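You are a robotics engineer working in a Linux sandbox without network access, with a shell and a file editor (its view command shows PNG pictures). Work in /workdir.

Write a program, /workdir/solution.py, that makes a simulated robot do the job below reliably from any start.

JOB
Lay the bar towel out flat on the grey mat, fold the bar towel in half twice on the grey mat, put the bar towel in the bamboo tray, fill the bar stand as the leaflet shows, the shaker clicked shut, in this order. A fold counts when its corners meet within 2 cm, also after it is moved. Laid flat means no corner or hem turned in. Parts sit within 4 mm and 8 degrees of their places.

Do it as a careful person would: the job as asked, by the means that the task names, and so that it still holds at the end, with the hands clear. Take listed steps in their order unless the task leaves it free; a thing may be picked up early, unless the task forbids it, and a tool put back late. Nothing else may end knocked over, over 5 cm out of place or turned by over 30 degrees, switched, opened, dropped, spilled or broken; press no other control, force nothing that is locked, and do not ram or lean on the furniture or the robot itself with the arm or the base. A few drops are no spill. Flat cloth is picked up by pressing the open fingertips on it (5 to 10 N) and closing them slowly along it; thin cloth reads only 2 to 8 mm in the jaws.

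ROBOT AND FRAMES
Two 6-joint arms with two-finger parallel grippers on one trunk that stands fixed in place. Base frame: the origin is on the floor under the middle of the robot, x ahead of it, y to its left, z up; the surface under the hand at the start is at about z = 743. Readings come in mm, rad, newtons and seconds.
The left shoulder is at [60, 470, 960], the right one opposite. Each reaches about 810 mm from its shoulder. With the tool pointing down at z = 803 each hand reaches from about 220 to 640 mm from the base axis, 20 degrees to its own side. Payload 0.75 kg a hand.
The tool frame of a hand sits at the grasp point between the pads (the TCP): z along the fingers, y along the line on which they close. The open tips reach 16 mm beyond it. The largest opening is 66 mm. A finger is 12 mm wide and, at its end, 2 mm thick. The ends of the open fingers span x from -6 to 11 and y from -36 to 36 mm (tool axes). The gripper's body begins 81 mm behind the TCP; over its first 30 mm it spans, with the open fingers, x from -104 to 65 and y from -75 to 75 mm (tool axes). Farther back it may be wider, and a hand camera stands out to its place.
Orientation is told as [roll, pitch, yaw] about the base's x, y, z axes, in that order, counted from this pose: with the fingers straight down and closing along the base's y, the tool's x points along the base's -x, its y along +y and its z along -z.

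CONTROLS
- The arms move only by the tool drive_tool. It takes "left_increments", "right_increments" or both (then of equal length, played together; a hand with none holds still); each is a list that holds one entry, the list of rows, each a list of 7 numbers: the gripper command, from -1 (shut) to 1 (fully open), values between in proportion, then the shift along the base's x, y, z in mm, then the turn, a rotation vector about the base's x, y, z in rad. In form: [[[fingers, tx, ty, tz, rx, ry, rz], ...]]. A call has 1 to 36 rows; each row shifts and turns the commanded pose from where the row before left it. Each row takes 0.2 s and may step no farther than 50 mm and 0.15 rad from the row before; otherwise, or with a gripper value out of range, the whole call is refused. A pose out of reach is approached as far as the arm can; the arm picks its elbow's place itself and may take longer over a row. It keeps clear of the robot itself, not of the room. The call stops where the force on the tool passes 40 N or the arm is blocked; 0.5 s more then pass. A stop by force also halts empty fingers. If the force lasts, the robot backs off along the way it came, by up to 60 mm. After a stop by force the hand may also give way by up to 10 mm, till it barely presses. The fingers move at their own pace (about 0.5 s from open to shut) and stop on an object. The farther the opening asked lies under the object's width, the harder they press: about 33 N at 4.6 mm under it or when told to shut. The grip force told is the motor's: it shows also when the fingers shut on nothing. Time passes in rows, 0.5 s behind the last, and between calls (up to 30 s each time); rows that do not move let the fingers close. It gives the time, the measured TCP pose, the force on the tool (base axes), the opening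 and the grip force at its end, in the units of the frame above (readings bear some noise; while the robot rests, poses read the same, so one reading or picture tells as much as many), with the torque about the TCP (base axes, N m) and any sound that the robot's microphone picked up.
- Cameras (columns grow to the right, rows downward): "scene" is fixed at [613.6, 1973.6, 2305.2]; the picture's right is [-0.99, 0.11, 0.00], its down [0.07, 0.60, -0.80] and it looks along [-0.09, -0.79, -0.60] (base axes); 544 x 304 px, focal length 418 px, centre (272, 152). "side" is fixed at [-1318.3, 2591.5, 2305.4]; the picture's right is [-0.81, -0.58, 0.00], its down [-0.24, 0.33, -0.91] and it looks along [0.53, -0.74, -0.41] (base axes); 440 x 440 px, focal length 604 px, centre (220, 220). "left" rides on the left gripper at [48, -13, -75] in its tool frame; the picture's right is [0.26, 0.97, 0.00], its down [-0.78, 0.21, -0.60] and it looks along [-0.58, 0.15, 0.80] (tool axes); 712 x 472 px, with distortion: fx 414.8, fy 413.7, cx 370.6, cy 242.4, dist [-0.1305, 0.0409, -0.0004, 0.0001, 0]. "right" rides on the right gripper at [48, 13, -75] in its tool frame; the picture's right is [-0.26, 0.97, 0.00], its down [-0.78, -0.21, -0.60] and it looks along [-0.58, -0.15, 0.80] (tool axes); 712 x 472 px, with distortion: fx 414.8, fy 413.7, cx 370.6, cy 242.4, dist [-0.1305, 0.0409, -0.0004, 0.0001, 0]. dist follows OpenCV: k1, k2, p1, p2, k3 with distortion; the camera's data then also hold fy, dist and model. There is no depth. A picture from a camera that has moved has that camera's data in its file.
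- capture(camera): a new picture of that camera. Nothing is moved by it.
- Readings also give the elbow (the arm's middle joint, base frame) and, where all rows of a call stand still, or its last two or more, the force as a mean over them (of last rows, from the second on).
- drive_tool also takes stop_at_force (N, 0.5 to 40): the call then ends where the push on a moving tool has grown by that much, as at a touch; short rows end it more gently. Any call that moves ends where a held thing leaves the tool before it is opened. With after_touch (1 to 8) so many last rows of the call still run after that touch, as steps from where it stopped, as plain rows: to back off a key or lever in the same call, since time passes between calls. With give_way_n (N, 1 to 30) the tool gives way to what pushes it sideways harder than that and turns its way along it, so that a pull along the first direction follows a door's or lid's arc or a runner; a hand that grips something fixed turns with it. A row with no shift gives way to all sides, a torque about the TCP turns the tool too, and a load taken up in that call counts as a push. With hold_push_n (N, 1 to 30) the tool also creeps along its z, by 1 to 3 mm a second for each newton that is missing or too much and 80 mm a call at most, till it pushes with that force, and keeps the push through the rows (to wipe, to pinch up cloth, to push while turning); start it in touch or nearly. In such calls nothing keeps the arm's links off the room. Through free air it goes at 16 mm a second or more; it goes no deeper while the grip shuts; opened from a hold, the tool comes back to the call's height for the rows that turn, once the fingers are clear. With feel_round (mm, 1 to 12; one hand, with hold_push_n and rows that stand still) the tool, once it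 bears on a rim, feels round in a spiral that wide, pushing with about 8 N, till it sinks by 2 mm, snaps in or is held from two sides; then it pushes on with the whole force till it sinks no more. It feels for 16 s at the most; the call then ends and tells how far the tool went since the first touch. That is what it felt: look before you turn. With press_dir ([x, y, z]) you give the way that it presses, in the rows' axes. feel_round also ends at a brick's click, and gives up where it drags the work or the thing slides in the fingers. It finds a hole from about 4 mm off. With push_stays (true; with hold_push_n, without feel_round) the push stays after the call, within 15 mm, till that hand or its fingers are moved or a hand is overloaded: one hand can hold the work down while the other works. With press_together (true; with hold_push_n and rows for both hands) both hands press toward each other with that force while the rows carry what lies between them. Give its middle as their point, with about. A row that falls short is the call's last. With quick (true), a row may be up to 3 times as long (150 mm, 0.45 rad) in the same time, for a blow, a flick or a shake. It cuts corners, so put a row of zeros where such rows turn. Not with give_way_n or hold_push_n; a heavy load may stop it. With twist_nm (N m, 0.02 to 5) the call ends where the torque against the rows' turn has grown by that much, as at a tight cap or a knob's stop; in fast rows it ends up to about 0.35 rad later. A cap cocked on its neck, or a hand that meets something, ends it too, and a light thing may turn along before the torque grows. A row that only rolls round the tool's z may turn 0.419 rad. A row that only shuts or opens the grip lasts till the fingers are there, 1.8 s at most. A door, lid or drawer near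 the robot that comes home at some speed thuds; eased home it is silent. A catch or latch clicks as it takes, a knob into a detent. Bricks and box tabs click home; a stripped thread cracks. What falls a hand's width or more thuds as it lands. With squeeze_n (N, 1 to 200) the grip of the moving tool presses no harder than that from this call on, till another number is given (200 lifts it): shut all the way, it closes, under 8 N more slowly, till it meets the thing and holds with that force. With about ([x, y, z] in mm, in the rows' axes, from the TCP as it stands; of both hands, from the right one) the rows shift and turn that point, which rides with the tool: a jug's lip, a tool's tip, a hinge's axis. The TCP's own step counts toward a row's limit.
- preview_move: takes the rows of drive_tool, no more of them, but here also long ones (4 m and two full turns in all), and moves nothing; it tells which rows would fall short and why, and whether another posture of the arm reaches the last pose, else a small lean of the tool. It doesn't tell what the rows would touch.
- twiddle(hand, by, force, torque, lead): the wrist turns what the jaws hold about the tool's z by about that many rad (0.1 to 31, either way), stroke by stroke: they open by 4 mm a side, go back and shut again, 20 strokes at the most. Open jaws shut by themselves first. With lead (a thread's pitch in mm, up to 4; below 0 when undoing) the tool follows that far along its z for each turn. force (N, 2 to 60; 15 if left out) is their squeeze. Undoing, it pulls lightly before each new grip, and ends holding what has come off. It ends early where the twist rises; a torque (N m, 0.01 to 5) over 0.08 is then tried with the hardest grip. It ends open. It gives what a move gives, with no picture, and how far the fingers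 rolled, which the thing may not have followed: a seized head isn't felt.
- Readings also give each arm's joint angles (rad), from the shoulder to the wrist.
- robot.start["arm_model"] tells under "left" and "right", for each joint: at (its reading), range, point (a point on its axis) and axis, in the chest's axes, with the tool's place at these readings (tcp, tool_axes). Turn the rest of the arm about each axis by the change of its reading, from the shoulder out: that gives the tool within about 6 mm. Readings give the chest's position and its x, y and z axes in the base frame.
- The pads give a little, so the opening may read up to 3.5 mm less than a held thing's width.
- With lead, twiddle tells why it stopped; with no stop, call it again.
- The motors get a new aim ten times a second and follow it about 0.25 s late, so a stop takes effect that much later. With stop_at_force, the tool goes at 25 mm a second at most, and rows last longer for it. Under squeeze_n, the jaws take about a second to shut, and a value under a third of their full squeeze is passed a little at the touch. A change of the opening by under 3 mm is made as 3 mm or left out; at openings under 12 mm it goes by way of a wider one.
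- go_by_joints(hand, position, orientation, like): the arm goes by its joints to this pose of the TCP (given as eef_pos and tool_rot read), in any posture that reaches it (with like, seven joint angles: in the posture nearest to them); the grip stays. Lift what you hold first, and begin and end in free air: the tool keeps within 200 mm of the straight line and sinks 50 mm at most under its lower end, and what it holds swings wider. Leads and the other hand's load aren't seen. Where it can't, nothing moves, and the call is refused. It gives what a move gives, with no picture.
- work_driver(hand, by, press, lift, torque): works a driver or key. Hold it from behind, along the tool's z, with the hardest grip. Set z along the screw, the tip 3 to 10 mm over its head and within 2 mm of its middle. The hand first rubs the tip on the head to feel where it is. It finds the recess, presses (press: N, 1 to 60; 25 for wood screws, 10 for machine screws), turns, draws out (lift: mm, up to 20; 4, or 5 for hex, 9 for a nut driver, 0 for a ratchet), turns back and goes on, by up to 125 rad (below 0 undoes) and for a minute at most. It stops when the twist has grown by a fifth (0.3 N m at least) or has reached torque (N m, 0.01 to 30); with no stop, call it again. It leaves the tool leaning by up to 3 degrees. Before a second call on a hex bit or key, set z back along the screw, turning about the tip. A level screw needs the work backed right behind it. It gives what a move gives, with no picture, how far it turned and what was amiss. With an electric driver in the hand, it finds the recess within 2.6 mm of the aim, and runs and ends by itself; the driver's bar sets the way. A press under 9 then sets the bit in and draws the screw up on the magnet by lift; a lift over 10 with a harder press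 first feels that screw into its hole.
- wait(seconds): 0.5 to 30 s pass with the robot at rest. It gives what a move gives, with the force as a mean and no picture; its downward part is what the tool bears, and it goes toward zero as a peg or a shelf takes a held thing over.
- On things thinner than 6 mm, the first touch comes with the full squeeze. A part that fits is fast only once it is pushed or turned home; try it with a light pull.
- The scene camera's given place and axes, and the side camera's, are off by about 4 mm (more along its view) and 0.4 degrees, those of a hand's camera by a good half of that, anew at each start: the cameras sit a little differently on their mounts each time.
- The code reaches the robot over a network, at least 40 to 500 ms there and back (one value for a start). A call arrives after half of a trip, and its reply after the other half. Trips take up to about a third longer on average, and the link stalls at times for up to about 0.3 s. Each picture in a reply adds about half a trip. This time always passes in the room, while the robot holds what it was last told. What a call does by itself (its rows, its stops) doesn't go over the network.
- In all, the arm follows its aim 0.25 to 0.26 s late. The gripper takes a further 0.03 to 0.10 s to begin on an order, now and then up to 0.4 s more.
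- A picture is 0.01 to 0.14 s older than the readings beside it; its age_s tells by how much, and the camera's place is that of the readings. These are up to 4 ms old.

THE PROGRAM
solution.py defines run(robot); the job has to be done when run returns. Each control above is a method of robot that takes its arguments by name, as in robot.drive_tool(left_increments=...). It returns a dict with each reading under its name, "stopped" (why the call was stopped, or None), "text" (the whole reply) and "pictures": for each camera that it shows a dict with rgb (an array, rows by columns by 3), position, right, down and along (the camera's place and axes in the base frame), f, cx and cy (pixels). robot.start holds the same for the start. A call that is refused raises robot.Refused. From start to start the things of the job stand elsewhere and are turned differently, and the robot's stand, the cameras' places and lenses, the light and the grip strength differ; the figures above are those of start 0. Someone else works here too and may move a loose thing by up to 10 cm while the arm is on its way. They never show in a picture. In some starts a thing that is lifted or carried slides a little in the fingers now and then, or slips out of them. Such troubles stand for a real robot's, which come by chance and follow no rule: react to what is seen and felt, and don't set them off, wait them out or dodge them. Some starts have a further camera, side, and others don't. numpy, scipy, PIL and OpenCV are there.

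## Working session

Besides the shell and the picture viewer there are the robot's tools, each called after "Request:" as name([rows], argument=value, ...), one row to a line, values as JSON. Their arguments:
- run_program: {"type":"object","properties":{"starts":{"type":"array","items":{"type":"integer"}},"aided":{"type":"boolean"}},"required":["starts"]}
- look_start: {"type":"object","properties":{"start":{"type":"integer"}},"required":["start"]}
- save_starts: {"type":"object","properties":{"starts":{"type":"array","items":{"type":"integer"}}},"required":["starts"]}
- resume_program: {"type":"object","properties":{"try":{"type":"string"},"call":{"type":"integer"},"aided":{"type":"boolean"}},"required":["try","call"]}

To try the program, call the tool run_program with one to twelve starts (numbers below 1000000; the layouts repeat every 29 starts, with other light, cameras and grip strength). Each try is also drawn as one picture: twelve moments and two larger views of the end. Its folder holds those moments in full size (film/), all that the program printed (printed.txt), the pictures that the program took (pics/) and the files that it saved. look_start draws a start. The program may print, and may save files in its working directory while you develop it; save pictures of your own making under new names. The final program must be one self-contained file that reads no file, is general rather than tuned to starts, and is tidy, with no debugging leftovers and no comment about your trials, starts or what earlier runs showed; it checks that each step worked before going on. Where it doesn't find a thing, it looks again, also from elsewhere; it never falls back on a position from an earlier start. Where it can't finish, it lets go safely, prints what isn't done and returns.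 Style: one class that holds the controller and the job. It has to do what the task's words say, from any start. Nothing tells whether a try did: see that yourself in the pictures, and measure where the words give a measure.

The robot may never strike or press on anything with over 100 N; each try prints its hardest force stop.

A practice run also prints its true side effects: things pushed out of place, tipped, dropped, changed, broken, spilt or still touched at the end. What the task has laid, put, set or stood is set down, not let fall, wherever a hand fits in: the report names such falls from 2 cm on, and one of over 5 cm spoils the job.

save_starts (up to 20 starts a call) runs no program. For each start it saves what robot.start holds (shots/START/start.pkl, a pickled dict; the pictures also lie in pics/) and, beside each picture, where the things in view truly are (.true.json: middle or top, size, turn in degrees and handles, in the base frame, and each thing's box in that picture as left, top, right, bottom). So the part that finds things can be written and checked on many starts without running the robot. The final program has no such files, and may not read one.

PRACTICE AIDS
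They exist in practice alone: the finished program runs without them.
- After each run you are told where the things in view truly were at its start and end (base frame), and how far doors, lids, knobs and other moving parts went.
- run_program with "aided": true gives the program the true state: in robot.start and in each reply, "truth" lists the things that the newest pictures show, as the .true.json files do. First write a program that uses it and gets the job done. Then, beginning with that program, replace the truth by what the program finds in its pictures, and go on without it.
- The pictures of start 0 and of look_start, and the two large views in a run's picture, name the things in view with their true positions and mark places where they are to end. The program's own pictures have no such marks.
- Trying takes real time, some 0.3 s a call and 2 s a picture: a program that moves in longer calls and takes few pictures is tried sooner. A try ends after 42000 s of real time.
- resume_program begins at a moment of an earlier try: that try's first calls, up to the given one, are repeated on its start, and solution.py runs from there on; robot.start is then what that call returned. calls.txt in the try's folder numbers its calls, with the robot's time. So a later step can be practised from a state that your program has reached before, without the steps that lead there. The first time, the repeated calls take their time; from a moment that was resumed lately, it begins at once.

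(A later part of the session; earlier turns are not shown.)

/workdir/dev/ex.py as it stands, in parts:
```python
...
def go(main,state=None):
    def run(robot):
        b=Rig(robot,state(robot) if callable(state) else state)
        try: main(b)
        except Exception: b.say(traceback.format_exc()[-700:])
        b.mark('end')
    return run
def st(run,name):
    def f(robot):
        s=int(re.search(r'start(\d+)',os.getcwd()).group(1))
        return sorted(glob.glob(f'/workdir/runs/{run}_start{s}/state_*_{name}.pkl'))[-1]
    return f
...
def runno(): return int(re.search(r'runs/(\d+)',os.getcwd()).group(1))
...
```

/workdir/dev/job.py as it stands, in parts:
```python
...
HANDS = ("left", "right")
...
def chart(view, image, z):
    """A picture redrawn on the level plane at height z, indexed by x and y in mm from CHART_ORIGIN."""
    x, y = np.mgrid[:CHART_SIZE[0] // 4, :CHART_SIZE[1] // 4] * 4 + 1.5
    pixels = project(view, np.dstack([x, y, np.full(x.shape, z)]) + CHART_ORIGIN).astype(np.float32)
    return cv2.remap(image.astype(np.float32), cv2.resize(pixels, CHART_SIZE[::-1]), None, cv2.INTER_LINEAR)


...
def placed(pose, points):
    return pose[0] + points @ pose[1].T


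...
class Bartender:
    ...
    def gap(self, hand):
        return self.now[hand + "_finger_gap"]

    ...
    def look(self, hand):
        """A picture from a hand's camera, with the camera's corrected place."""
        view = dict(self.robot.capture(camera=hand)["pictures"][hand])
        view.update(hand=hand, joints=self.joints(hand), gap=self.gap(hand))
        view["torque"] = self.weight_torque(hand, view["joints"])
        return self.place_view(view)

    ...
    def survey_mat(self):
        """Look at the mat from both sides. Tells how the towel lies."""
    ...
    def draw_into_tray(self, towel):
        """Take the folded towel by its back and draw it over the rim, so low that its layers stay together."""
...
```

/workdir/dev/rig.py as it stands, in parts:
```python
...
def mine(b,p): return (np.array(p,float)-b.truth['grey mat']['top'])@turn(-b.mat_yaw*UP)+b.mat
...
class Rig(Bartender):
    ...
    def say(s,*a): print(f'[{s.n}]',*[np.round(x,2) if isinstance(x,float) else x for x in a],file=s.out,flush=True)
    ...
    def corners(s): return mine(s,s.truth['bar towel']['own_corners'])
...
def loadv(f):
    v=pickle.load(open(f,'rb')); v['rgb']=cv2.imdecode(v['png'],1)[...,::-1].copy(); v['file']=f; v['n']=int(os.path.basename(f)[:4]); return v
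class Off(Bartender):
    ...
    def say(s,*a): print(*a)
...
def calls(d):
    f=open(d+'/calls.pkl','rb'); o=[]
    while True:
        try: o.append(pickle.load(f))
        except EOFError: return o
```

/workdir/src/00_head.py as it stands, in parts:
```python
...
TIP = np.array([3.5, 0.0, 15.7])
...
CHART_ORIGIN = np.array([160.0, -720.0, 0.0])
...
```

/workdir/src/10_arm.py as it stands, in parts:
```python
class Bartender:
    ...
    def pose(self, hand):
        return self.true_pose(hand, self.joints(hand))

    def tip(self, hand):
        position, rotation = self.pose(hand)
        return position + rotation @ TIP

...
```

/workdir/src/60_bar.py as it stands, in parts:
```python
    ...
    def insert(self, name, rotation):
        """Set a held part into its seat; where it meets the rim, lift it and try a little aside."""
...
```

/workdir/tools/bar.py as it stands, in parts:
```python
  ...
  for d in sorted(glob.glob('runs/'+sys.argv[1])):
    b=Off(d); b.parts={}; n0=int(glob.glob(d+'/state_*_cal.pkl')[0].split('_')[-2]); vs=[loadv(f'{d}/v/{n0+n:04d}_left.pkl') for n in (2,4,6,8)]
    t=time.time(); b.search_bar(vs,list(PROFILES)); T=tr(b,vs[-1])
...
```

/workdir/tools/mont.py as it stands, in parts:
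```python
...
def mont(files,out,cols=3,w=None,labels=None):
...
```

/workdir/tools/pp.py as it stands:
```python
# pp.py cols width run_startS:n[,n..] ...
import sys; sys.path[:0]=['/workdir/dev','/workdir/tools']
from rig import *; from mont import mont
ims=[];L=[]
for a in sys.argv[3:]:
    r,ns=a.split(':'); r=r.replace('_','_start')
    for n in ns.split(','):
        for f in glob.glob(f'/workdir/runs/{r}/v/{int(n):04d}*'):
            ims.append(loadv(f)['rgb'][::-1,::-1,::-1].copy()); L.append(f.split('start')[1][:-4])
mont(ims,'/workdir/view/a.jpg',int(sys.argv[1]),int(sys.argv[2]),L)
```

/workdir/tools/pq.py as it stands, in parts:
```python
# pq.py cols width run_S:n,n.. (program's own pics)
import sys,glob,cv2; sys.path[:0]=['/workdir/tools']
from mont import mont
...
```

View /workdir/view/a.jpg

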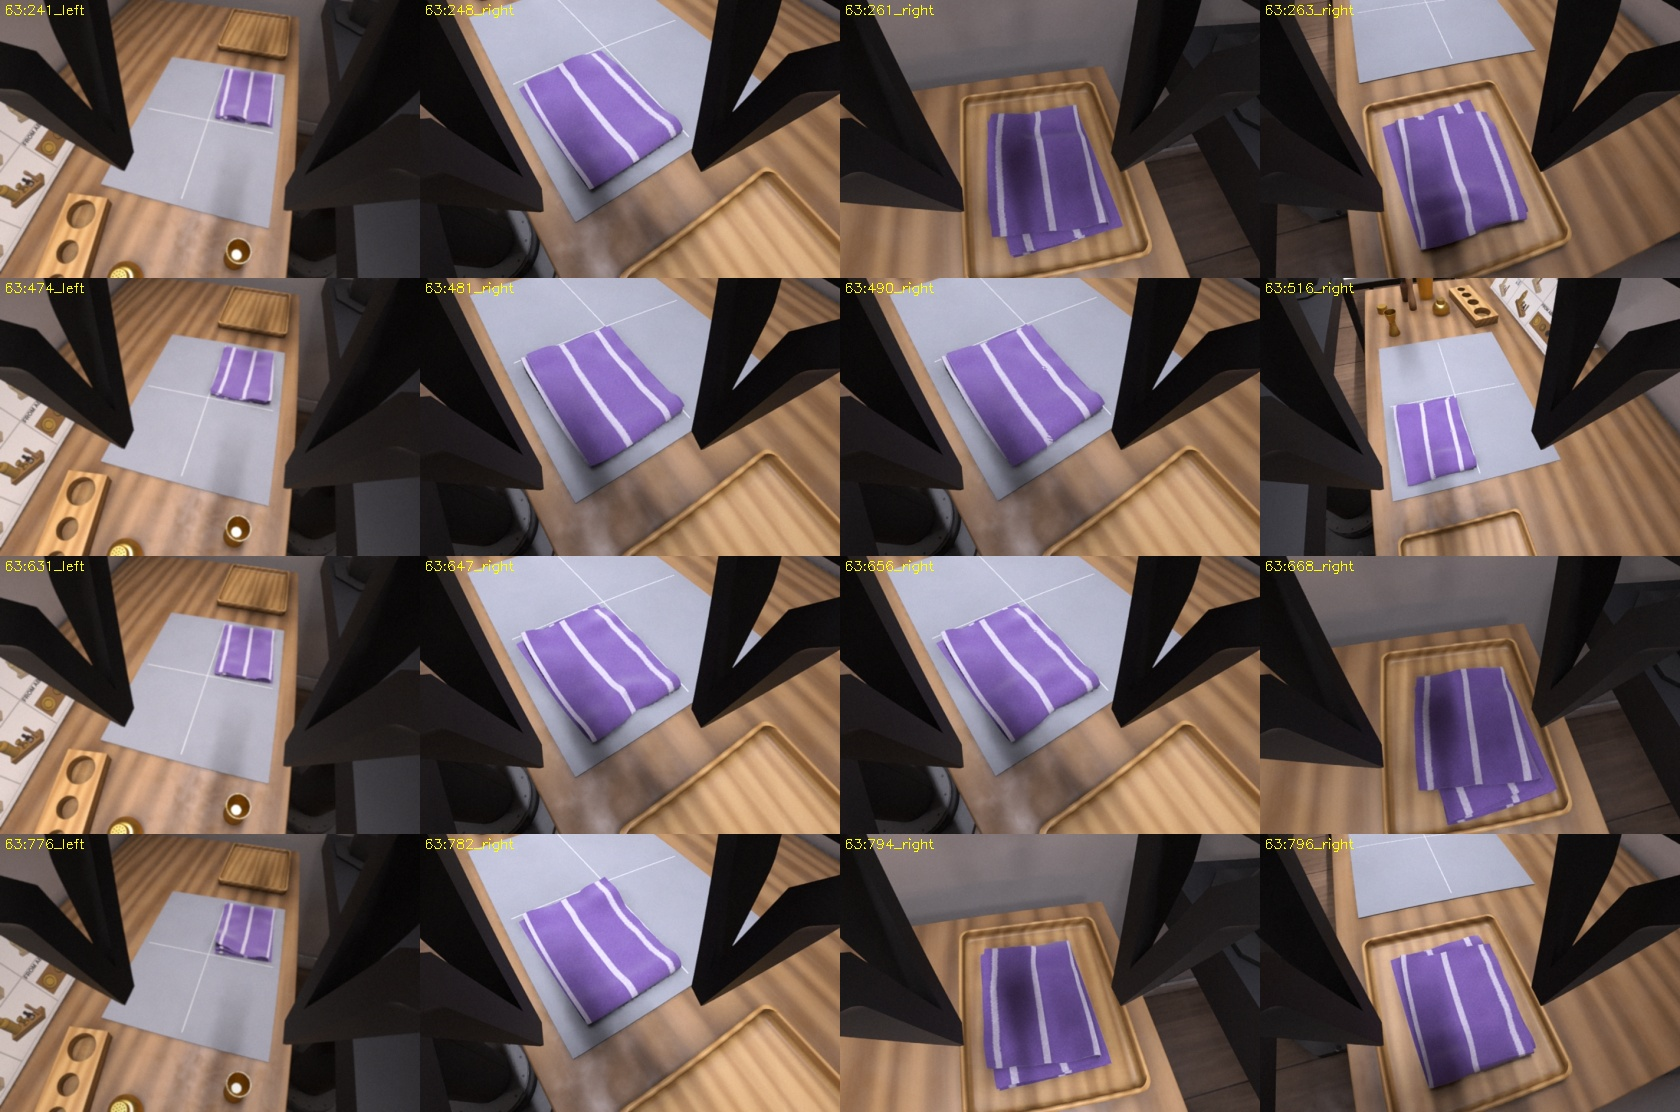

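```bash
cd /workdir && cat > tools/tg.py <<'E'
import sys; sys.path.insert(0,'/workdir/dev')
from rig import *
np.set_printoptions(precision=2)
for d in sorted(sum((glob.glob('/workdir/runs/'+g) for g in sys.argv[1:]),[])):
  for f in glob.glob(d+'/state_*_f2.pkl'):
    n0=int(f.split('_')[-2]); b=Off(f)
    for n,name,k,o in calls(d):
        if n0<n<n0+40 and k.get('hold_push_n'):
            b.now=o; print(d[14:],n,o['right_tool_rot'],(b.tip('right')-b.mat).round(1),o['right_finger_gap'],o['right_contact_force'],bool(o['stopped']),(b.tray[0]-b.mat).round())
E
python3 tools/tg.py '06[78]_*'; diff <(sed -n '/def take_edge/,/def carry/p' src_068/40_towel.py) <(sed -n '/def take_edge/,/def carry/p' src/40_towel.py); sed -n '205,222p' runs/070_start63/calls.txt
```

```text
067_start29 165 [0.351, 0.009, 0.0] [ -72.2 -187.8    3.6] 6.3 [-4.7, -8.0, 12.3] False [ -66. -381.    3.]
067_start30 165 [0.366, 0.012, 0.024] [ -77.4 -193.1    2.3] 4.9 [-6.6, -7.8, 12.5] False [ -65. -413.    3.]
067_start32 164 [0.335, -0.007, 0.131] [ -75.5 -197.1    5. ] 0.0 [-4.5, -7.2, 9.6] False [ -79. -406.    3.]
067_start32 173 [0.319, 0.02, 0.103] [ -78.  -212.6    1. ] 14.3 [-8.7, -24.6, 7.2] False [ -79. -406.    3.]
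067_start33 173 [0.372, -0.04, 0.054] [ -35.5 -187.8    3. ] 7.7 [-6.2, -9.3, 12.9] False [ -61. -429.    3.]
067_start43 219 [0.309, -0.007, 0.125] [ -73.8 -191.9    2.5] 4.5 [-4.7, -7.8, 13.6] False [ -65. -429.    3.]
068_start45 174 [0.349, 0.003, 0.042] [ -72.6 -171.3    2. ] 4.2 [-3.1, -4.8, 5.4] False [ -58. -380.    3.]
068_start46 168 [0.377, 0.031, 0.122] [ -38.1 -172.4    2.4] 6.4 [-3.7, -7.0, 9.1] False [ -70. -429.    3.]
068_start47 166 [0.314, -0.051, 0.192] [ -65.1 -173.     2.6] 4.3 [-5.3, -7.0, 11.5] False [ -72. -405.    3.]
068_start48 169 [0.335, -0.014, 0.086] [ -67.5 -166.7    3.4] 4.3 [-4.2, -5.7, 7.0] False [ -59. -385.    3.]
068_start64 167 [0.316, -0.044, 0.122] [ -30.1 -163.9    3.3] 6.0 [-1.6, -5.3, 9.7] False [ -83. -419.    3.]
068_start65 167 [0.356, 0.031, 0.077] [ -30.4 -168.6    3.3] 6.9 [-2.2, -5.4, 7.4] False [ -73. -399.    3.]
068_start66 194 [0.344, 0.031, 0.035] [ -79.1 -170.7    1.5] 6.6 [-5.0, -5.5, 8.4] False [ -57. -420.    3.]
6a7,8
>         choices = sorted((abs(lean) + 4 * abs(skew), skew, lean)
>                          for skew in np.linspace(-0.3, 0.3, 5) for lean in np.linspace(-0.5, 0.9, 29))
8,9c10,11
<             [edge_pose(point, inward, attitude(bearing(along), lean), thickness, width) for width in openings]
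<             for lean in sorted(np.linspace(-0.5, 0.9, 29), key=abs)), (-10, 70), opening - 10)
---
>             [edge_pose(point, turn(skew * UP) @ inward, attitude(bearing(along) + skew, lean), thickness, width)
>              for width in openings] for _, skew, lean in choices), (-10, 70), opening - 10)
205 372.7 s capture
206 372.9 s capture
207 375.7 s drive_tool
208 379.5 s drive_tool
209 379.6 s capture
210 385.9 s drive_tool
211 386.0 s capture
212 388.8 s drive_tool
213 389.8 s drive_tool
214 390.6 s drive_tool
215 393.8 s drive_tool
216 395.3 s drive_tool
217 401.2 s drive_tool
218 402.6 s drive_tool
219 404.0 s drive_tool
220 406.6 s drive_tool
221 406.7 s capture
222 411.1 s drive_tool
```

```bash
cd /workdir
cat > dev/tray1.py <<'E'
import sys; sys.path.insert(0,'/workdir/dev')
from ex import *
import job
V=eval(open('/workdir/dev/variants.txt').read())
def top(b,tag):
    C=b.corners(); i=b.order
    b.say(tag,*['%+d,%+d'%tuple(C[j][:2]-C[i[0]][:2]) for j in i[1:]],'| bottom',(C[i[0]]-b.c0).round(),'gap',b.gap('right'))
def main(b):
    v=V[runno()]; b.say(v)
    for k,x in v.items(): setattr(job,k,x)
    b.opening=dict.fromkeys(HANDS,66.)
    t=b.survey_mat(); C=b.corners(); b.order=np.argsort(C[:,2]); b.c0=C[b.order[0]]; top(b,'mat')
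    def tw(): pass
    b.tw=tw; o=b.lead_edge
    def le(*a,**k):
        b.look('right'); top(b,'grip'); o(*a,**k); b.look('right'); top(b,'drawn')
    b.lead_edge=le; b.mark=lambda n:None
    try: b.draw_into_tray(t)
    except Trouble as e: b.say(e)
    top(b,'tray')
run=go(main,st('068','cal'))
E
cp dev/tray1.py solution.py; echo "{71:{},72:dict(BACK_THICK=5),73:dict(BACK_THICK=5,PINCH_FORCE=10),74:dict(BACK_THICK=5,BACK_BITE=14)}" > dev/variants.txt; sed -n '238,243p' runs/070_start63/calls.txt
```

```text
238 433.6 s capture
239 435.6 s drive_tool
240 435.7 s capture
241 438.6 s drive_tool
242 442.8 s drive_tool
243 443.8 s drive_tool
```

Request:
resume_program(try="070_start63", call=240, aided=true)

```text
start 63: the program ran to its end; ended at 491 s after 24 calls; force stops 0; side effects: none; picture: runs/071_start63/film.png
truly, at the start (base frame, mm): bar towel middle [648.0, -414.0, 763.0], its own corners [[668.0, -487.0, 741.0], [753.0, -436.0, 752.0], [682.0, -336.0, 747.0], [584.0, -461.0, 741.0]], 17% lying open; grey mat top [456.0, -30.0, 743.0], turned -90.0 degrees; towel tray top [393.0, -449.0, 746.0], turned -91.0 degrees; bamboo bar stand middle [605.0, 335.0, 755.0], turned 99.0 degrees; gold shaker tin middle [467.0, 451.0, 790.0], turned -12.0 degrees; gold jigger middle [337.0, 256.0, 777.0], turned -60.0 degrees; small bitters bottle middle [395.0, 447.0, 785.0], turned 121.0 degrees; wooden muddler middle [410.0, 381.0, 802.0], turned -84.0 degrees; gold strainer dome middle [499.0, 337.0, 764.0], turned -81.0 degrees; gold shaker cap middle [308.0, 390.0, 751.0], turned 180.0 degrees
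truly, at the end (base frame, mm): bar towel middle [389.0, -466.0, 752.0], its own corners [[440.0, -371.0, 748.0], [438.0, -370.0, 747.0], [467.0, -395.0, 747.0], [442.0, -368.0, 755.0]], 27% lying open; grey mat top [456.0, -30.0, 743.0], turned -90.0 degrees; towel tray top [393.0, -449.0, 746.0], turned -91.0 degrees; bamboo bar stand middle [605.0, 335.0, 755.0], turned 99.0 degrees; gold shaker tin middle [467.0, 451.0, 790.0], turned -12.0 degrees; gold jigger middle [337.0, 256.0, 777.0], turned -60.0 degrees; small bitters bottle middle [395.0, 447.0, 785.0], turned 121.0 degrees; wooden muddler middle [410.0, 381.0, 802.0], turned -84.0 degrees; gold strainer dome middle [499.0, 337.0, 764.0], turned -81.0 degrees; gold shaker cap middle [308.0, 390.0, 751.0], turned 180.0 degrees; bamboo tray middle [393.0, -449.0, 751.0], turned -91.0 degrees
```

Request:
resume_program(try="070_start63", call=240, aided=true)

```text
start 63: the program ran to its end; ended at 490 s after 24 calls; force stops 0; side effects: none; picture: runs/072_start63/film.png
truly, at the start (base frame, mm): bar towel middle [648.0, -414.0, 763.0], its own corners [[668.0, -487.0, 741.0], [753.0, -436.0, 752.0], [682.0, -336.0, 747.0], [584.0, -461.0, 741.0]], 17% lying open; grey mat top [456.0, -30.0, 743.0], turned -90.0 degrees; towel tray top [393.0, -449.0, 746.0], turned -91.0 degrees; bamboo bar stand middle [605.0, 335.0, 755.0], turned 99.0 degrees; gold shaker tin middle [467.0, 451.0, 790.0], turned -12.0 degrees; gold jigger middle [337.0, 256.0, 777.0], turned -60.0 degrees; small bitters bottle middle [395.0, 447.0, 785.0], turned 121.0 degrees; wooden muddler middle [410.0, 381.0, 802.0], turned -84.0 degrees; gold strainer dome middle [499.0, 337.0, 764.0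], turned -81.0 degrees; gold shaker cap middle [308.0, 390.0, 751.0], turned 180.0 degrees
truly, at the end (base frame, mm): bar towel middle [395.0, -463.0, 752.0], its own corners [[460.0, -377.0, 748.0], [458.0, -374.0, 747.0], [480.0, -407.0, 747.0], [461.0, -375.0, 756.0]], 27% lying open; grey mat top [456.0, -30.0, 743.0], turned -90.0 degrees; towel tray top [393.0, -449.0, 746.0], turned -91.0 degrees; bamboo bar stand middle [605.0, 335.0, 755.0], turned 99.0 degrees; gold shaker tin middle [467.0, 451.0, 790.0], turned -12.0 degrees; gold jigger middle [337.0, 256.0, 777.0], turned -60.0 degrees; small bitters bottle middle [395.0, 447.0, 785.0], turned 121.0 degrees; wooden muddler middle [410.0, 381.0, 802.0], turned -84.0 degrees; gold strainer dome middle [499.0, 337.0, 764.0], turned -81.0 degrees; gold shaker cap middle [308.0, 390.0, 751.0], turned 180.0 degrees; bamboo tray middle [393.0, -449.0, 751.0], turned -91.0 degrees
```

Request:
resume_program(try="070_start63", call=240, aided=true)

```text
start 63: the program ran to its end; ended at 485 s after 24 calls; force stops 0; side effects: none; picture: runs/073_start63/film.png
truly, at the start (base frame, mm): bar towel middle [648.0, -414.0, 763.0], its own corners [[668.0, -487.0, 741.0], [753.0, -436.0, 752.0], [682.0, -336.0, 747.0], [584.0, -461.0, 741.0]], 17% lying open; grey mat top [456.0, -30.0, 743.0], turned -90.0 degrees; towel tray top [393.0, -449.0, 746.0], turned -91.0 degrees; bamboo bar stand middle [605.0, 335.0, 755.0], turned 99.0 degrees; gold shaker tin middle [467.0, 451.0, 790.0], turned -12.0 degrees; gold jigger middle [337.0, 256.0, 777.0], turned -60.0 degrees; small bitters bottle middle [395.0, 447.0, 785.0], turned 121.0 degrees; wooden muddler middle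 [410.0, 381.0, 802.0], turned -84.0 degrees; gold strainer dome middle [499.0, 337.0, 764.0], turned -81.0 degrees; gold shaker cap middle [308.0, 390.0, 751.0], turned 180.0 degrees
truly, at the end (base frame, mm): bar towel middle [395.0, -450.0, 750.0], its own corners [[457.0, -360.0, 748.0], [455.0, -358.0, 747.0], [480.0, -390.0, 747.0], [458.0, -357.0, 755.0]], 28% lying open; grey mat top [456.0, -30.0, 743.0], turned -90.0 degrees; towel tray top [393.0, -449.0, 746.0], turned -91.0 degrees; bamboo bar stand middle [605.0, 335.0, 755.0], turned 99.0 degrees; gold shaker tin middle [467.0, 451.0, 790.0], turned -12.0 degrees; gold jigger middle [337.0, 256.0, 777.0], turned -60.0 degrees; small bitters bottle middle [395.0, 447.0, 785.0], turned 121.0 degrees; wooden muddler middle [410.0, 381.0, 802.0], turned -84.0 degrees; gold strainer dome middle [499.0, 337.0, 764.0], turned -81.0 degrees; gold shaker cap middle [308.0, 390.0, 751.0], turned 180.0 degrees; bamboo tray middle [393.0, -449.0, 751.0], turned -91.0 degrees
```

Request:
resume_program(try="070_start63", call=240, aided=true)

```text
start 63: the program ran to its end; ended at 484 s after 24 calls; force stops 0; side effects: none; picture: runs/074_start63/film.png
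truly, at the start (base frame, mm): bar towel middle [648.0, -414.0, 763.0], its own corners [[668.0, -487.0, 741.0], [753.0, -436.0, 752.0], [682.0, -336.0, 747.0], [584.0, -461.0, 741.0]], 17% lying open; grey mat top [456.0, -30.0, 743.0], turned -90.0 degrees; towel tray top [393.0, -449.0, 746.0], turned -91.0 degrees; bamboo bar stand middle [605.0, 335.0, 755.0], turned 99.0 degrees; gold shaker tin middle [467.0, 451.0, 790.0], turned -12.0 degrees; gold jigger middle [337.0, 256.0, 777.0], turned -60.0 degrees; small bitters bottle middle [395.0, 447.0, 785.0], turned 121.0 degrees; wooden muddler middle [410.0, 381.0, 802.0], turned -84.0 degrees; gold strainer dome middle [499.0, 337.0, 764.0], turned -81.0 degrees; gold shaker cap middle [308.0, 390.0, 751.0], turned 180.0 degrees
truly, at the end (base frame, mm): bar towel middle [395.0, -445.0, 752.0], its own corners [[450.0, -352.0, 748.0], [449.0, -350.0, 747.0], [473.0, -377.0, 747.0], [451.0, -352.0, 756.0]], 27% lying open; grey mat top [456.0, -30.0, 743.0], turned -90.0 degrees; towel tray top [393.0, -449.0, 746.0], turned -91.0 degrees; bamboo bar stand middle [605.0, 335.0, 755.0], turned 99.0 degrees; gold shaker tin middle [467.0, 451.0, 790.0], turned -12.0 degrees; gold jigger middle [337.0, 256.0, 777.0], turned -60.0 degrees; small bitters bottle middle [395.0, 447.0, 785.0], turned 121.0 degrees; wooden muddler middle [410.0, 381.0, 802.0], turned -84.0 degrees; gold strainer dome middle [499.0, 337.0, 764.0], turned -81.0 degrees; gold shaker cap middle [308.0, 390.0, 751.0], turned 180.0 degrees; bamboo tray middle [393.0, -449.0, 751.0], turned -91.0 degrees
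```

```bash
cd /workdir; for r in 71 72 73 74; do grep -v -E 'TRUE|tray 0' runs/0${r}_start63/out.txt | cut -d' ' -f2- | tr '\n' ';'; echo; done
```

```text
{};RECT [150. 209.] 18.0;mat +21,-27 +1,-2 +2,-2 | bottom [0. 0. 0.] gap 66.0;pinch {'right': 5.4};grip +22,-27 +1,-2 +1,-3 | bottom [-1. -1.  0.] gap 5.4;drawn +28,-25 +0,-2 +3,+1 | bottom [ -8. -24.   0.] gap 5.4;RECT [153. 181.] 16.0;the corners of the folded towel do not meet;tray +28,-25 +1,-1 +4,+1 | bottom [ -9. -25.   0.] gap 65.8;
{'BACK_THICK': 5};RECT [150. 209.] 18.0;mat +21,-27 +1,-2 +2,-2 | bottom [0. 0. 0.] gap 66.0;pinch {'right': 3.6};grip +20,-33 +0,-3 +1,-3 | bottom [5. 1. 0.] gap 3.6;drawn +22,-32 +1,-3 +2,-2 | bottom [ 11. -28.   0.] gap 2.7;RECT [151. 178.] 16.0;the corners of the folded towel do not meet;tray +21,-33 +1,-3 +2,-1 | bottom [ 11. -29.   0.] gap 66.0;
{'BACK_THICK': 5, 'PINCH_FORCE': 10};RECT [150. 209.] 18.0;mat +21,-27 +1,-2 +2,-2 | bottom [0. 0. 0.] gap 66.0;pinch {'right': 3.2};grip +22,-34 +1,-2 +1,-3 | bottom [5. 1. 0.] gap 3.2;drawn +24,-32 +1,-2 +3,+0 | bottom [  7. -13.   0.] gap 3.2;RECT [152. 183.] 16.0;the corners of the folded towel do not meet;tray +24,-32 +1,-2 +3,+0 | bottom [  8. -13.   0.] gap 66.0;
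{'BACK_THICK': 5, 'BACK_BITE': 14};RECT [150. 209.] 18.0;mat +21,-27 +1,-2 +2,-2 | bottom [0. 0. 0.] gap 66.0;pinch {'right': 1.7};grip +21,-30 +1,-3 +2,-3 | bottom [ 1. -1.  0.] gap 1.7;drawn +23,-27 +0,-2 +1,-1 | bottom [ 2. -6.  0.] gap 1.5;RECT [152. 178.] 16.0;the corners of the folded towel do not meet;tray +23,-27 +0,-2 +1,-2 | bottom [ 2. -5.  0.] gap 65.8;
```

```bash
cd /workdir; echo "{75:{},76:dict(BACK_THICK=5,PINCH_FORCE=8),77:dict(BACK_THICK=5,BACK_BITE=14)}" > dev/variants.txt; grep -n capture runs/070_start63/calls.txt | awk '{print $1}' | cut -d: -f2 | tr '\n' ' ' | cut -c150-700; echo;  grep -n capture runs/070_start45/calls.txt | awk '{print $1}' | cut -d: -f2 | tr '\n' ' ' | cut -c300-480
```

```text
51 163 164 166 168 170 172 195 199 205 206 209 211 221 223 225 233 234 236 238 240 252 261 262 264 266 278 287 288 290 292 304 313 314 316 318 330 339 340 342 344 356 358 370 372 384 385 387 389 391 393 414 418 424 425 428 430 439 448 463 464 466 468 480 489 490 492 494 506 508 520 522 534 535 537 539 541 543 565 569 575 576 579 581 590 599 609 611 613 621 622 624 626 628 640 647 649 661 663 675 676 678 680 682 684 705 709 715 716 719 721 731 733 735 738 740 742 744 746 748 761 762 781 783 785 798 799 808 809 820 821 835 836 851 853 867 868 877 

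9 281 283 295 297 309 311 329 330 332 334 336 338 340 347 359 360 362 364 366 368 391 395 401 402 405 407 417 419 421 424 426 428 430 432 434 447 448 466 468 470 483 484 499 501 515
```

Request:
resume_program(try="070_start63", call=204, aided=true)

```text
start 63: the program ran to its end; ended at 435 s after 33 calls; force stops 0; side effects: none; picture: runs/075_start63/film.png
truly, at the start (base frame, mm): bar towel middle [648.0, -414.0, 763.0], its own corners [[668.0, -487.0, 741.0], [753.0, -436.0, 752.0], [682.0, -336.0, 747.0], [584.0, -461.0, 741.0]], 17% lying open; grey mat top [456.0, -30.0, 743.0], turned -90.0 degrees; towel tray top [393.0, -449.0, 746.0], turned -91.0 degrees; bamboo bar stand middle [605.0, 335.0, 755.0], turned 99.0 degrees; gold shaker tin middle [467.0, 451.0, 790.0], turned -12.0 degrees; gold jigger middle [337.0, 256.0, 777.0], turned -60.0 degrees; small bitters bottle middle [395.0, 447.0, 785.0], turned 121.0 degrees; wooden muddler middle [410.0, 381.0, 802.0], turned -84.0 degrees; gold strainer dome middle [499.0, 337.0, 764.0], turned -81.0 degrees; gold shaker cap middle [308.0, 390.0, 751.0], turned 180.0 degrees
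truly, at the end (base frame, mm): bar towel middle [383.0, -132.0, 747.0], its own corners [[443.0, -40.0, 745.0], [440.0, -37.0, 744.0], [444.0, -48.0, 750.0], [441.0, -40.0, 749.0]], 26% lying open; grey mat top [456.0, -30.0, 743.0], turned -90.0 degrees; towel tray top [393.0, -449.0, 746.0], turned -91.0 degrees; bamboo bar stand middle [605.0, 335.0, 755.0], turned 99.0 degrees; gold shaker tin middle [467.0, 451.0, 790.0], turned -12.0 degrees; gold jigger middle [337.0, 256.0, 777.0], turned -60.0 degrees; small bitters bottle middle [395.0, 447.0, 785.0], turned 121.0 degrees; wooden muddler middle [410.0, 381.0, 802.0], turned -84.0 degrees; gold strainer dome middle [499.0, 337.0, 764.0], turned -81.0 degrees; gold shaker cap middle [308.0, 390.0, 751.0], turned 180.0 degrees; bamboo tray middle [393.0, -449.0, 751.0], turned -91.0 degrees
```

Request:
resume_program(try="070_start63", call=204, aided=true)

```text
start 63: the program ran to its end; ended at 419 s after 24 calls; force stops 0; side effects: none; picture: runs/076_start63/film.png
truly, at the start (base frame, mm): bar towel middle [648.0, -414.0, 763.0], its own corners [[668.0, -487.0, 741.0], [753.0, -436.0, 752.0], [682.0, -336.0, 747.0], [584.0, -461.0, 741.0]], 17% lying open; grey mat top [456.0, -30.0, 743.0], turned -90.0 degrees; towel tray top [393.0, -449.0, 746.0], turned -91.0 degrees; bamboo bar stand middle [605.0, 335.0, 755.0], turned 99.0 degrees; gold shaker tin middle [467.0, 451.0, 790.0], turned -12.0 degrees; gold jigger middle [337.0, 256.0, 777.0], turned -60.0 degrees; small bitters bottle middle [395.0, 447.0, 785.0], turned 121.0 degrees; wooden muddler middle [410.0, 381.0, 802.0], turned -84.0 degrees; gold strainer dome middle [499.0, 337.0, 764.0], turned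 -81.0 degrees; gold shaker cap middle [308.0, 390.0, 751.0], turned 180.0 degrees
truly, at the end (base frame, mm): bar towel middle [390.0, -435.0, 749.0], its own corners [[448.0, -334.0, 749.0], [447.0, -334.0, 747.0], [458.0, -369.0, 752.0], [440.0, -338.0, 755.0]], 28% lying open; grey mat top [456.0, -30.0, 743.0], turned -90.0 degrees; towel tray top [393.0, -449.0, 746.0], turned -91.0 degrees; bamboo bar stand middle [605.0, 335.0, 755.0], turned 99.0 degrees; gold shaker tin middle [467.0, 451.0, 790.0], turned -12.0 degrees; gold jigger middle [337.0, 256.0, 777.0], turned -60.0 degrees; small bitters bottle middle [395.0, 447.0, 785.0], turned 121.0 degrees; wooden muddler middle [410.0, 381.0, 802.0], turned -84.0 degrees; gold strainer dome middle [499.0, 337.0, 764.0], turned -81.0 degrees; gold shaker cap middle [308.0, 390.0, 751.0], turned 180.0 degrees; bamboo tray middle [393.0, -449.0, 751.0], turned -91.0 degrees
```

Request:
resume_program(try="070_start63", call=204, aided=true)

```text
start 63: the program ran to its end; ended at 431 s after 33 calls; force stops 0; side effects: none; picture: runs/077_start63/film.png
truly, at the start (base frame, mm): bar towel middle [648.0, -414.0, 763.0], its own corners [[668.0, -487.0, 741.0], [753.0, -436.0, 752.0], [682.0, -336.0, 747.0], [584.0, -461.0, 741.0]], 17% lying open; grey mat top [456.0, -30.0, 743.0], turned -90.0 degrees; towel tray top [393.0, -449.0, 746.0], turned -91.0 degrees; bamboo bar stand middle [605.0, 335.0, 755.0], turned 99.0 degrees; gold shaker tin middle [467.0, 451.0, 790.0], turned -12.0 degrees; gold jigger middle [337.0, 256.0, 777.0], turned -60.0 degrees; small bitters bottle middle [395.0, 447.0, 785.0], turned 121.0 degrees; wooden muddler middle [410.0,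 381.0, 802.0], turned -84.0 degrees; gold strainer dome middle [499.0, 337.0, 764.0], turned -81.0 degrees; gold shaker cap middle [308.0, 390.0, 751.0], turned 180.0 degrees
truly, at the end (base frame, mm): bar towel middle [384.0, -136.0, 746.0], its own corners [[443.0, -42.0, 745.0], [440.0, -39.0, 744.0], [449.0, -56.0, 749.0], [443.0, -44.0, 752.0]], 27% lying open; grey mat top [456.0, -30.0, 743.0], turned -90.0 degrees; towel tray top [393.0, -449.0, 746.0], turned -91.0 degrees; bamboo bar stand middle [605.0, 335.0, 755.0], turned 99.0 degrees; gold shaker tin middle [467.0, 451.0, 790.0], turned -12.0 degrees; gold jigger middle [337.0, 256.0, 777.0], turned -60.0 degrees; small bitters bottle middle [395.0, 447.0, 785.0], turned 121.0 degrees; wooden muddler middle [410.0, 381.0, 802.0], turned -84.0 degrees; gold strainer dome middle [499.0, 337.0, 764.0], turned -81.0 degrees; gold shaker cap middle [308.0, 390.0, 751.0], turned 180.0 degrees; bamboo tray middle [393.0, -449.0, 751.0], turned -91.0 degrees
```

```bash
cd /workdir; for r in 75 76 77; do grep -v -E 'TRUE|tray 0' runs/0${r}_start63/out.txt | cut -d' ' -f2- | tr '\n' ';'; echo; done; ls runs/075_start63/v
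```

```text
{};RECT [137. 185.] 7.0;mat -2,+3 -2,+0 -1,-3 | bottom [0. 0. 0.] gap 66.0;pinch {'right': 0.0};pinch {'right': 0.0};pinch {'right': 0.0};the right hand does not get hold of the towel;tray -2,+3 -1,+0 +0,-8 | bottom [0. 0. 0.] gap 66.0;
{'BACK_THICK': 5, 'PINCH_FORCE': 8};RECT [137. 184.] 7.0;mat -2,+3 -2,+0 -1,-3 | bottom [0. 0. 0.] gap 66.0;pinch {'right': 2.0};grip -1,+1 -1,+1 +6,-22 | bottom [-1.  2.  0.] gap 2.0;drawn +0,+0 -8,-2 +10,-34 | bottom [   3. -292.    4.] gap 2.0;RECT [140. 192.] 11.0;tray +0,+0 -8,-3 +9,-35 | bottom [   4. -294.    4.] gap 66.0;
{'BACK_THICK': 5, 'BACK_BITE': 14};RECT [137. 184.] 7.0;mat -2,+3 -2,+0 -1,-3 | bottom [0. 0. 0.] gap 66.0;pinch {'right': 0.0};pinch {'right': 0.0};pinch {'right': 0.0};the right hand does not get hold of the towel;tray -2,+3 +0,-1 +5,-14 | bottom [-0. -2.  0.] gap 65.8;
0066_left.pkl
0067_right.pkl
0070_right.pkl
0072_right.pkl
0081_right.pkl
0090_right.pkl
```

```bash
cd /workdir && python3 - <<'E'
import sys; sys.path.insert(0,'/workdir/dev')
from rig import *
np.set_printoptions(precision=1)
for d,lo,hi in (('075_start63',73,78),('076_start63',73,78),('068_start45',171,175),('068_start66',191,195)):
    b=Off('runs/'+d)
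    v=loadv(sorted(f for f in glob.glob(f'runs/{d}/v/*') if int(f.split('/')[-1][:4])<lo)[-1]); b.truth=v['truth']; t=v['truth']['bar towel']
    print(d,(mine(b,t['corners'])-b.mat)[:,:2].round().tolist(),t['top_z'])
    for n,name,k,o in calls('runs/'+d):
        if lo<=n<=hi:
            b.now=o; g=o['right_finger_gap']; P=b.pose('right')
            print('  ',n,o['time'],placed(P,TIP+[0,-g/2,0])-b.mat,placed(P,TIP+[0,g/2,0])-b.mat,g,o['right_contact_force'],(o['stopped'] or '')[:40])
E
python3 tools/pp.py 3 520 075_63:66,72,81 076_63:78 068_45:164,170
```

```text
Traceback (most recent call last):
  File "<stdin>", line 5, in <module>
  File "/workdir/dev/rig.py", line 45, in __init__
    if os.path.isdir(f): f=sorted(glob.glob(f+'/state_*.pkl'),key=os.path.getmtime)[-1]
                           ~~~~~~~~~~~~~~~~~~~~~~~~~~~~~~~~~~~~~~~~~~~~~~~~~~~~~~~~^^^^
IndexError: list index out of range
```

View /workdir/view/a.jpg

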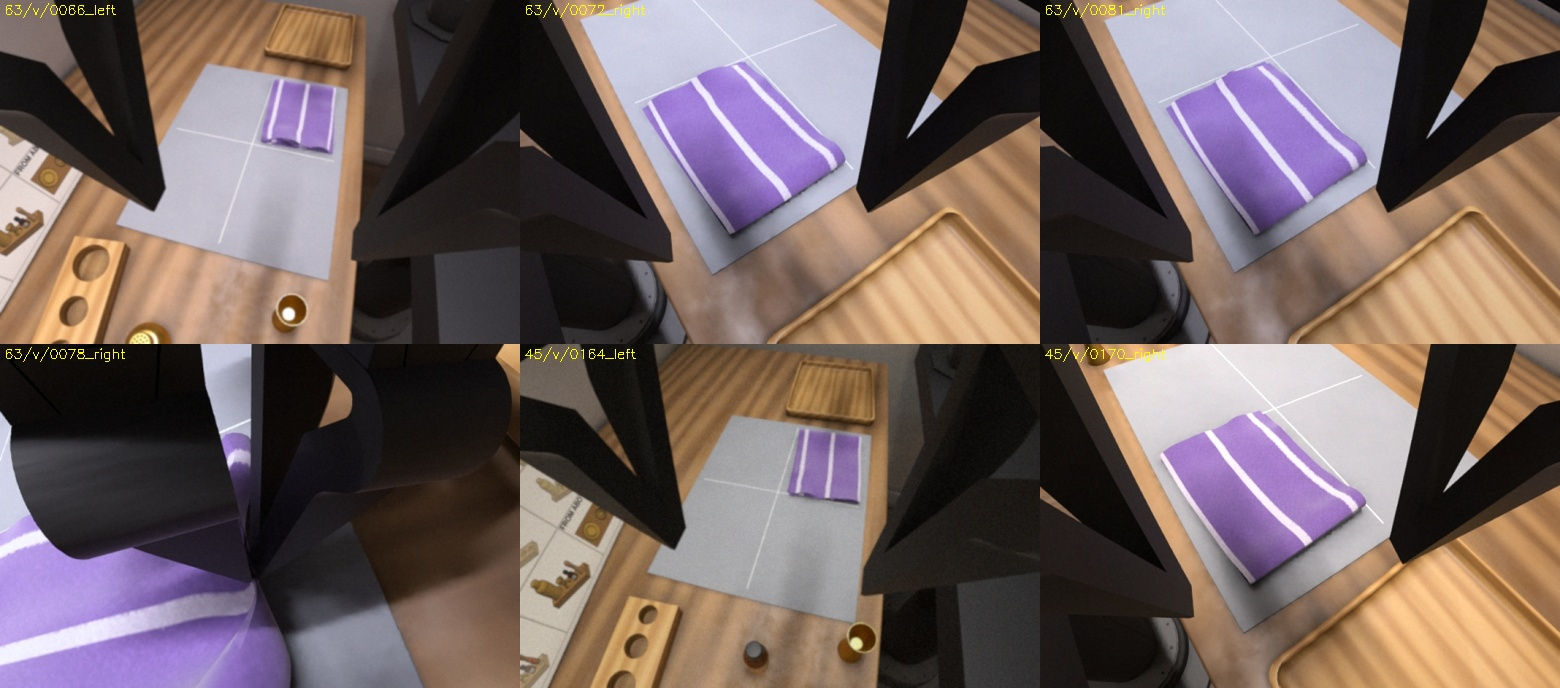

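```bash
cd /workdir && cat > tools/tips.py <<'E'
# tips.py run_S:lo-hi[:hand] ...
import sys; sys.path.insert(0,'/workdir/dev')
from rig import *
for a in sys.argv[1:]:
    a=a.split(':'); d='/workdir/runs/'+a[0].replace('_','_start'); lo,hi=map(int,a[1].split('-')); h=(a+['right'])[2]
    b=Off(sorted(glob.glob('/workdir/runs/*_start'+a[0].split('_')[1]+'/state_*_cal.pkl'))[-1])
    v=loadv(sorted(f for f in glob.glob(f'{d}/v/*') if int(f.split('/')[-1][:4])<lo)[-1]); b.truth=v['truth']; t=v['truth']['bar towel']
    print(a[0],(mine(b,t['corners'])-b.mat)[:,:2].round().tolist(),t['top_z'])
    for n,name,k,o in calls(d):
        if lo<=n<=hi:
            b.now=o; g=o[h+'_finger_gap']; P=b.pose(h)
            print('  ',n,o['time'],placed(P,TIP+[0,-g/2,0])-b.mat,placed(P,TIP+[0,g/2,0])-b.mat,g,o[h+'_contact_force'],(o['stopped'] or '')[:40])
E
python3 tools/tips.py 075_63:74-77 076_63:74-77 068_45:172-175 068_66:192-195 067_29:163-166
```

```text
075_63 [[-16.0, -7.0], [-152.0, -14.0], [-142.0, -199.0], [-5.0, -195.0]] 760.0
   74 391.4 [ -71.4 -212.5   14.4] [ -73.4 -174.    28.4] 41.0 [0.4, 0.0, 2.2] 
   75 392.2 [ -73.9 -215.7    3.2] [ -75.8 -177.    16.6] 41.0 [-1.2, -0.5, 1.7] 
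   76 400.0 [ -74.2 -188.8    3.9] [ -74.4 -183.8    5.7] 5.3 [-2.7, -5.0, 6.3] 
   77 401.6 [ -81.3 -187.2   18.4] [ -81.3 -187.2   18.4] 0.0 [-1.2, 0.4, 0.8] stopped in row 2 (right hand): the held 
076_63 [[-16.0, -7.0], [-152.0, -14.0], [-142.0, -199.0], [-5.0, -195.0]] 760.0
   74 390.7 [ -71.8 -214.6   14.7] [ -74.1 -174.    19.6] 41.0 [1.5, 0.6, 1.6] 
   75 391.6 [ -72.7 -215.4    3.8] [ -74.7 -174.8    8.6] 41.0 [1.3, 0.5, 1.5] 
   76 395.3 [ -74.8 -178.8    1.4] [ -74.9 -177.     2.1] 2.0 [-1.6, -4.2, 13.2] 
   77 396.3 [ -80.7 -183.4   11.4] [ -80.8 -181.5   12. ] 2.0 [2.7, 1.1, -2.6] 
068_45 [[-23.0, 4.0], [-157.0, -7.0], [-144.0, -192.0], [-8.0, -181.0]] 763.0
   172 309.8 [ -70.3 -199.9   13.6] [ -72.9 -161.4   27.4] 40.9 [1.7, -0.6, 1.8] 
   173 310.6 [ -71.2 -201.     3.7] [ -73.9 -162.5   17.4] 40.9 [-0.7, 0.0, 2.1] 
   174 313.9 [ -72.4 -173.3    1.3] [ -72.7 -169.3    2.7] 4.2 [-3.1, -4.8, 5.4] 
   175 314.9 [ -79.1 -174.1   16.8] [ -79.3 -170.4   18. ] 3.9 [0.5, 0.8, -3.3] 
068_66 [[-32.0, 7.0], [-162.0, -6.0], [-146.0, -192.0], [-8.0, -178.0]] 763.0
   192 350.4 [ -72.2 -200.3   13.9] [ -74.9 -161.7   27.8] 41.1 [1.7, 0.2, 2.0] 
   193 351.2 [ -73.5 -200.5    3.5] [ -76.3 -161.9   17.3] 41.1 [1.5, -0.2, 2.2] 
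   194 359.0 [ -79.  -173.8    0.4] [ -79.3 -167.6    2.6] 6.6 [-5.0, -5.5, 8.4] 
   195 360.5 [ -85.2 -173.1   16.2] [ -85.4 -169.1   17.5] 4.2 [-0.9, 0.0, -3.8] 
067_29 [[-26.0, -14.0], [-159.0, -26.0], [-146.0, -211.0], [-9.0, -201.0]] 764.0
   163 314.6 [ -73.4 -211.6   14.5] [ -75.6 -180.7   25.8] 33.0 [0.4, 1.2, 2.1] 
   164 315.5 [ -74.2 -211.3    2.7] [ -76.4 -180.4   14. ] 33.0 [-3.5, -1.3, 2.7] 
   165 318.1 [ -72.  -190.8    2.5] [ -72.4 -184.9    4.7] 6.3 [-4.7, -8.0, 12.3] 
   166 319.2 [ -78.1 -190.1   14.7] [ -78.3 -186.3   16.1] 4.1 [-0.4, -0.6, -3.2] 
```

```bash
cd /workdir; cat > tools/tc.py <<'E'
# tc.py run_S ... : charts of the last two tray views
import sys; sys.path[:0]=['/workdir/dev','/workdir/tools']
from rig import *; from mont import mont
ims=[];L=[]
for a in sys.argv[1:]:
    d='/workdir/runs/'+a.replace('_','_start'); b=Off(sorted(glob.glob('/workdir/runs/*_start'+a.split('_')[1]+'/state_*_cal.pkl'))[-1])
    for f in sorted(glob.glob(d+'/v/*'))[-2:]:
        v=loadv(f); b.truth=v['truth']; c=np.dstack([chart(v,v['rgb'][...,k],754) for k in (2,1,0)])
        m=(mine(b,v['truth']['bar towel']['centre'])-CHART_ORIGIN).astype(int)
        im=cv2.resize(c[m[0]-95:m[0]+95,m[1]-115:m[1]+115],None,fx=2,fy=2).astype(np.uint8)
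        for p in b.corners()-CHART_ORIGIN-m+[95,115,0]: cv2.circle(im,(int(2*p[1]),int(2*p[0])),2,(0,0,255),-1)
        ims.append(im); L.append(a)
mont(ims,'/workdir/view/a.jpg',4,420,L)
E
python3 tools/tc.py 076_63 071_63 068_45 068_66 068_64 067_43
```

```text
Traceback (most recent call last):
  File "/workdir/tools/tc.py", line 11, in <module>
    for p in b.corners()-CHART_ORIGIN-m+[95,115,0]: cv2.circle(im,(int(2*p[1]),int(2*p[0])),2,(0,0,255),-1)
             ^^^^^^^^^
AttributeError: 'Off' object has no attribute 'corners'
```

View /workdir/view/a.jpg

```text
The path /workdir/view/a.jpg does not exist. Please provide a valid path.
```

```bash
cd /workdir && echo "Off.corners=Rig.corners" >> dev/rig.py; python3 tools/tc.py 076_63 071_63 068_45 068_66 068_64 067_43
```

```text
(no output)
```

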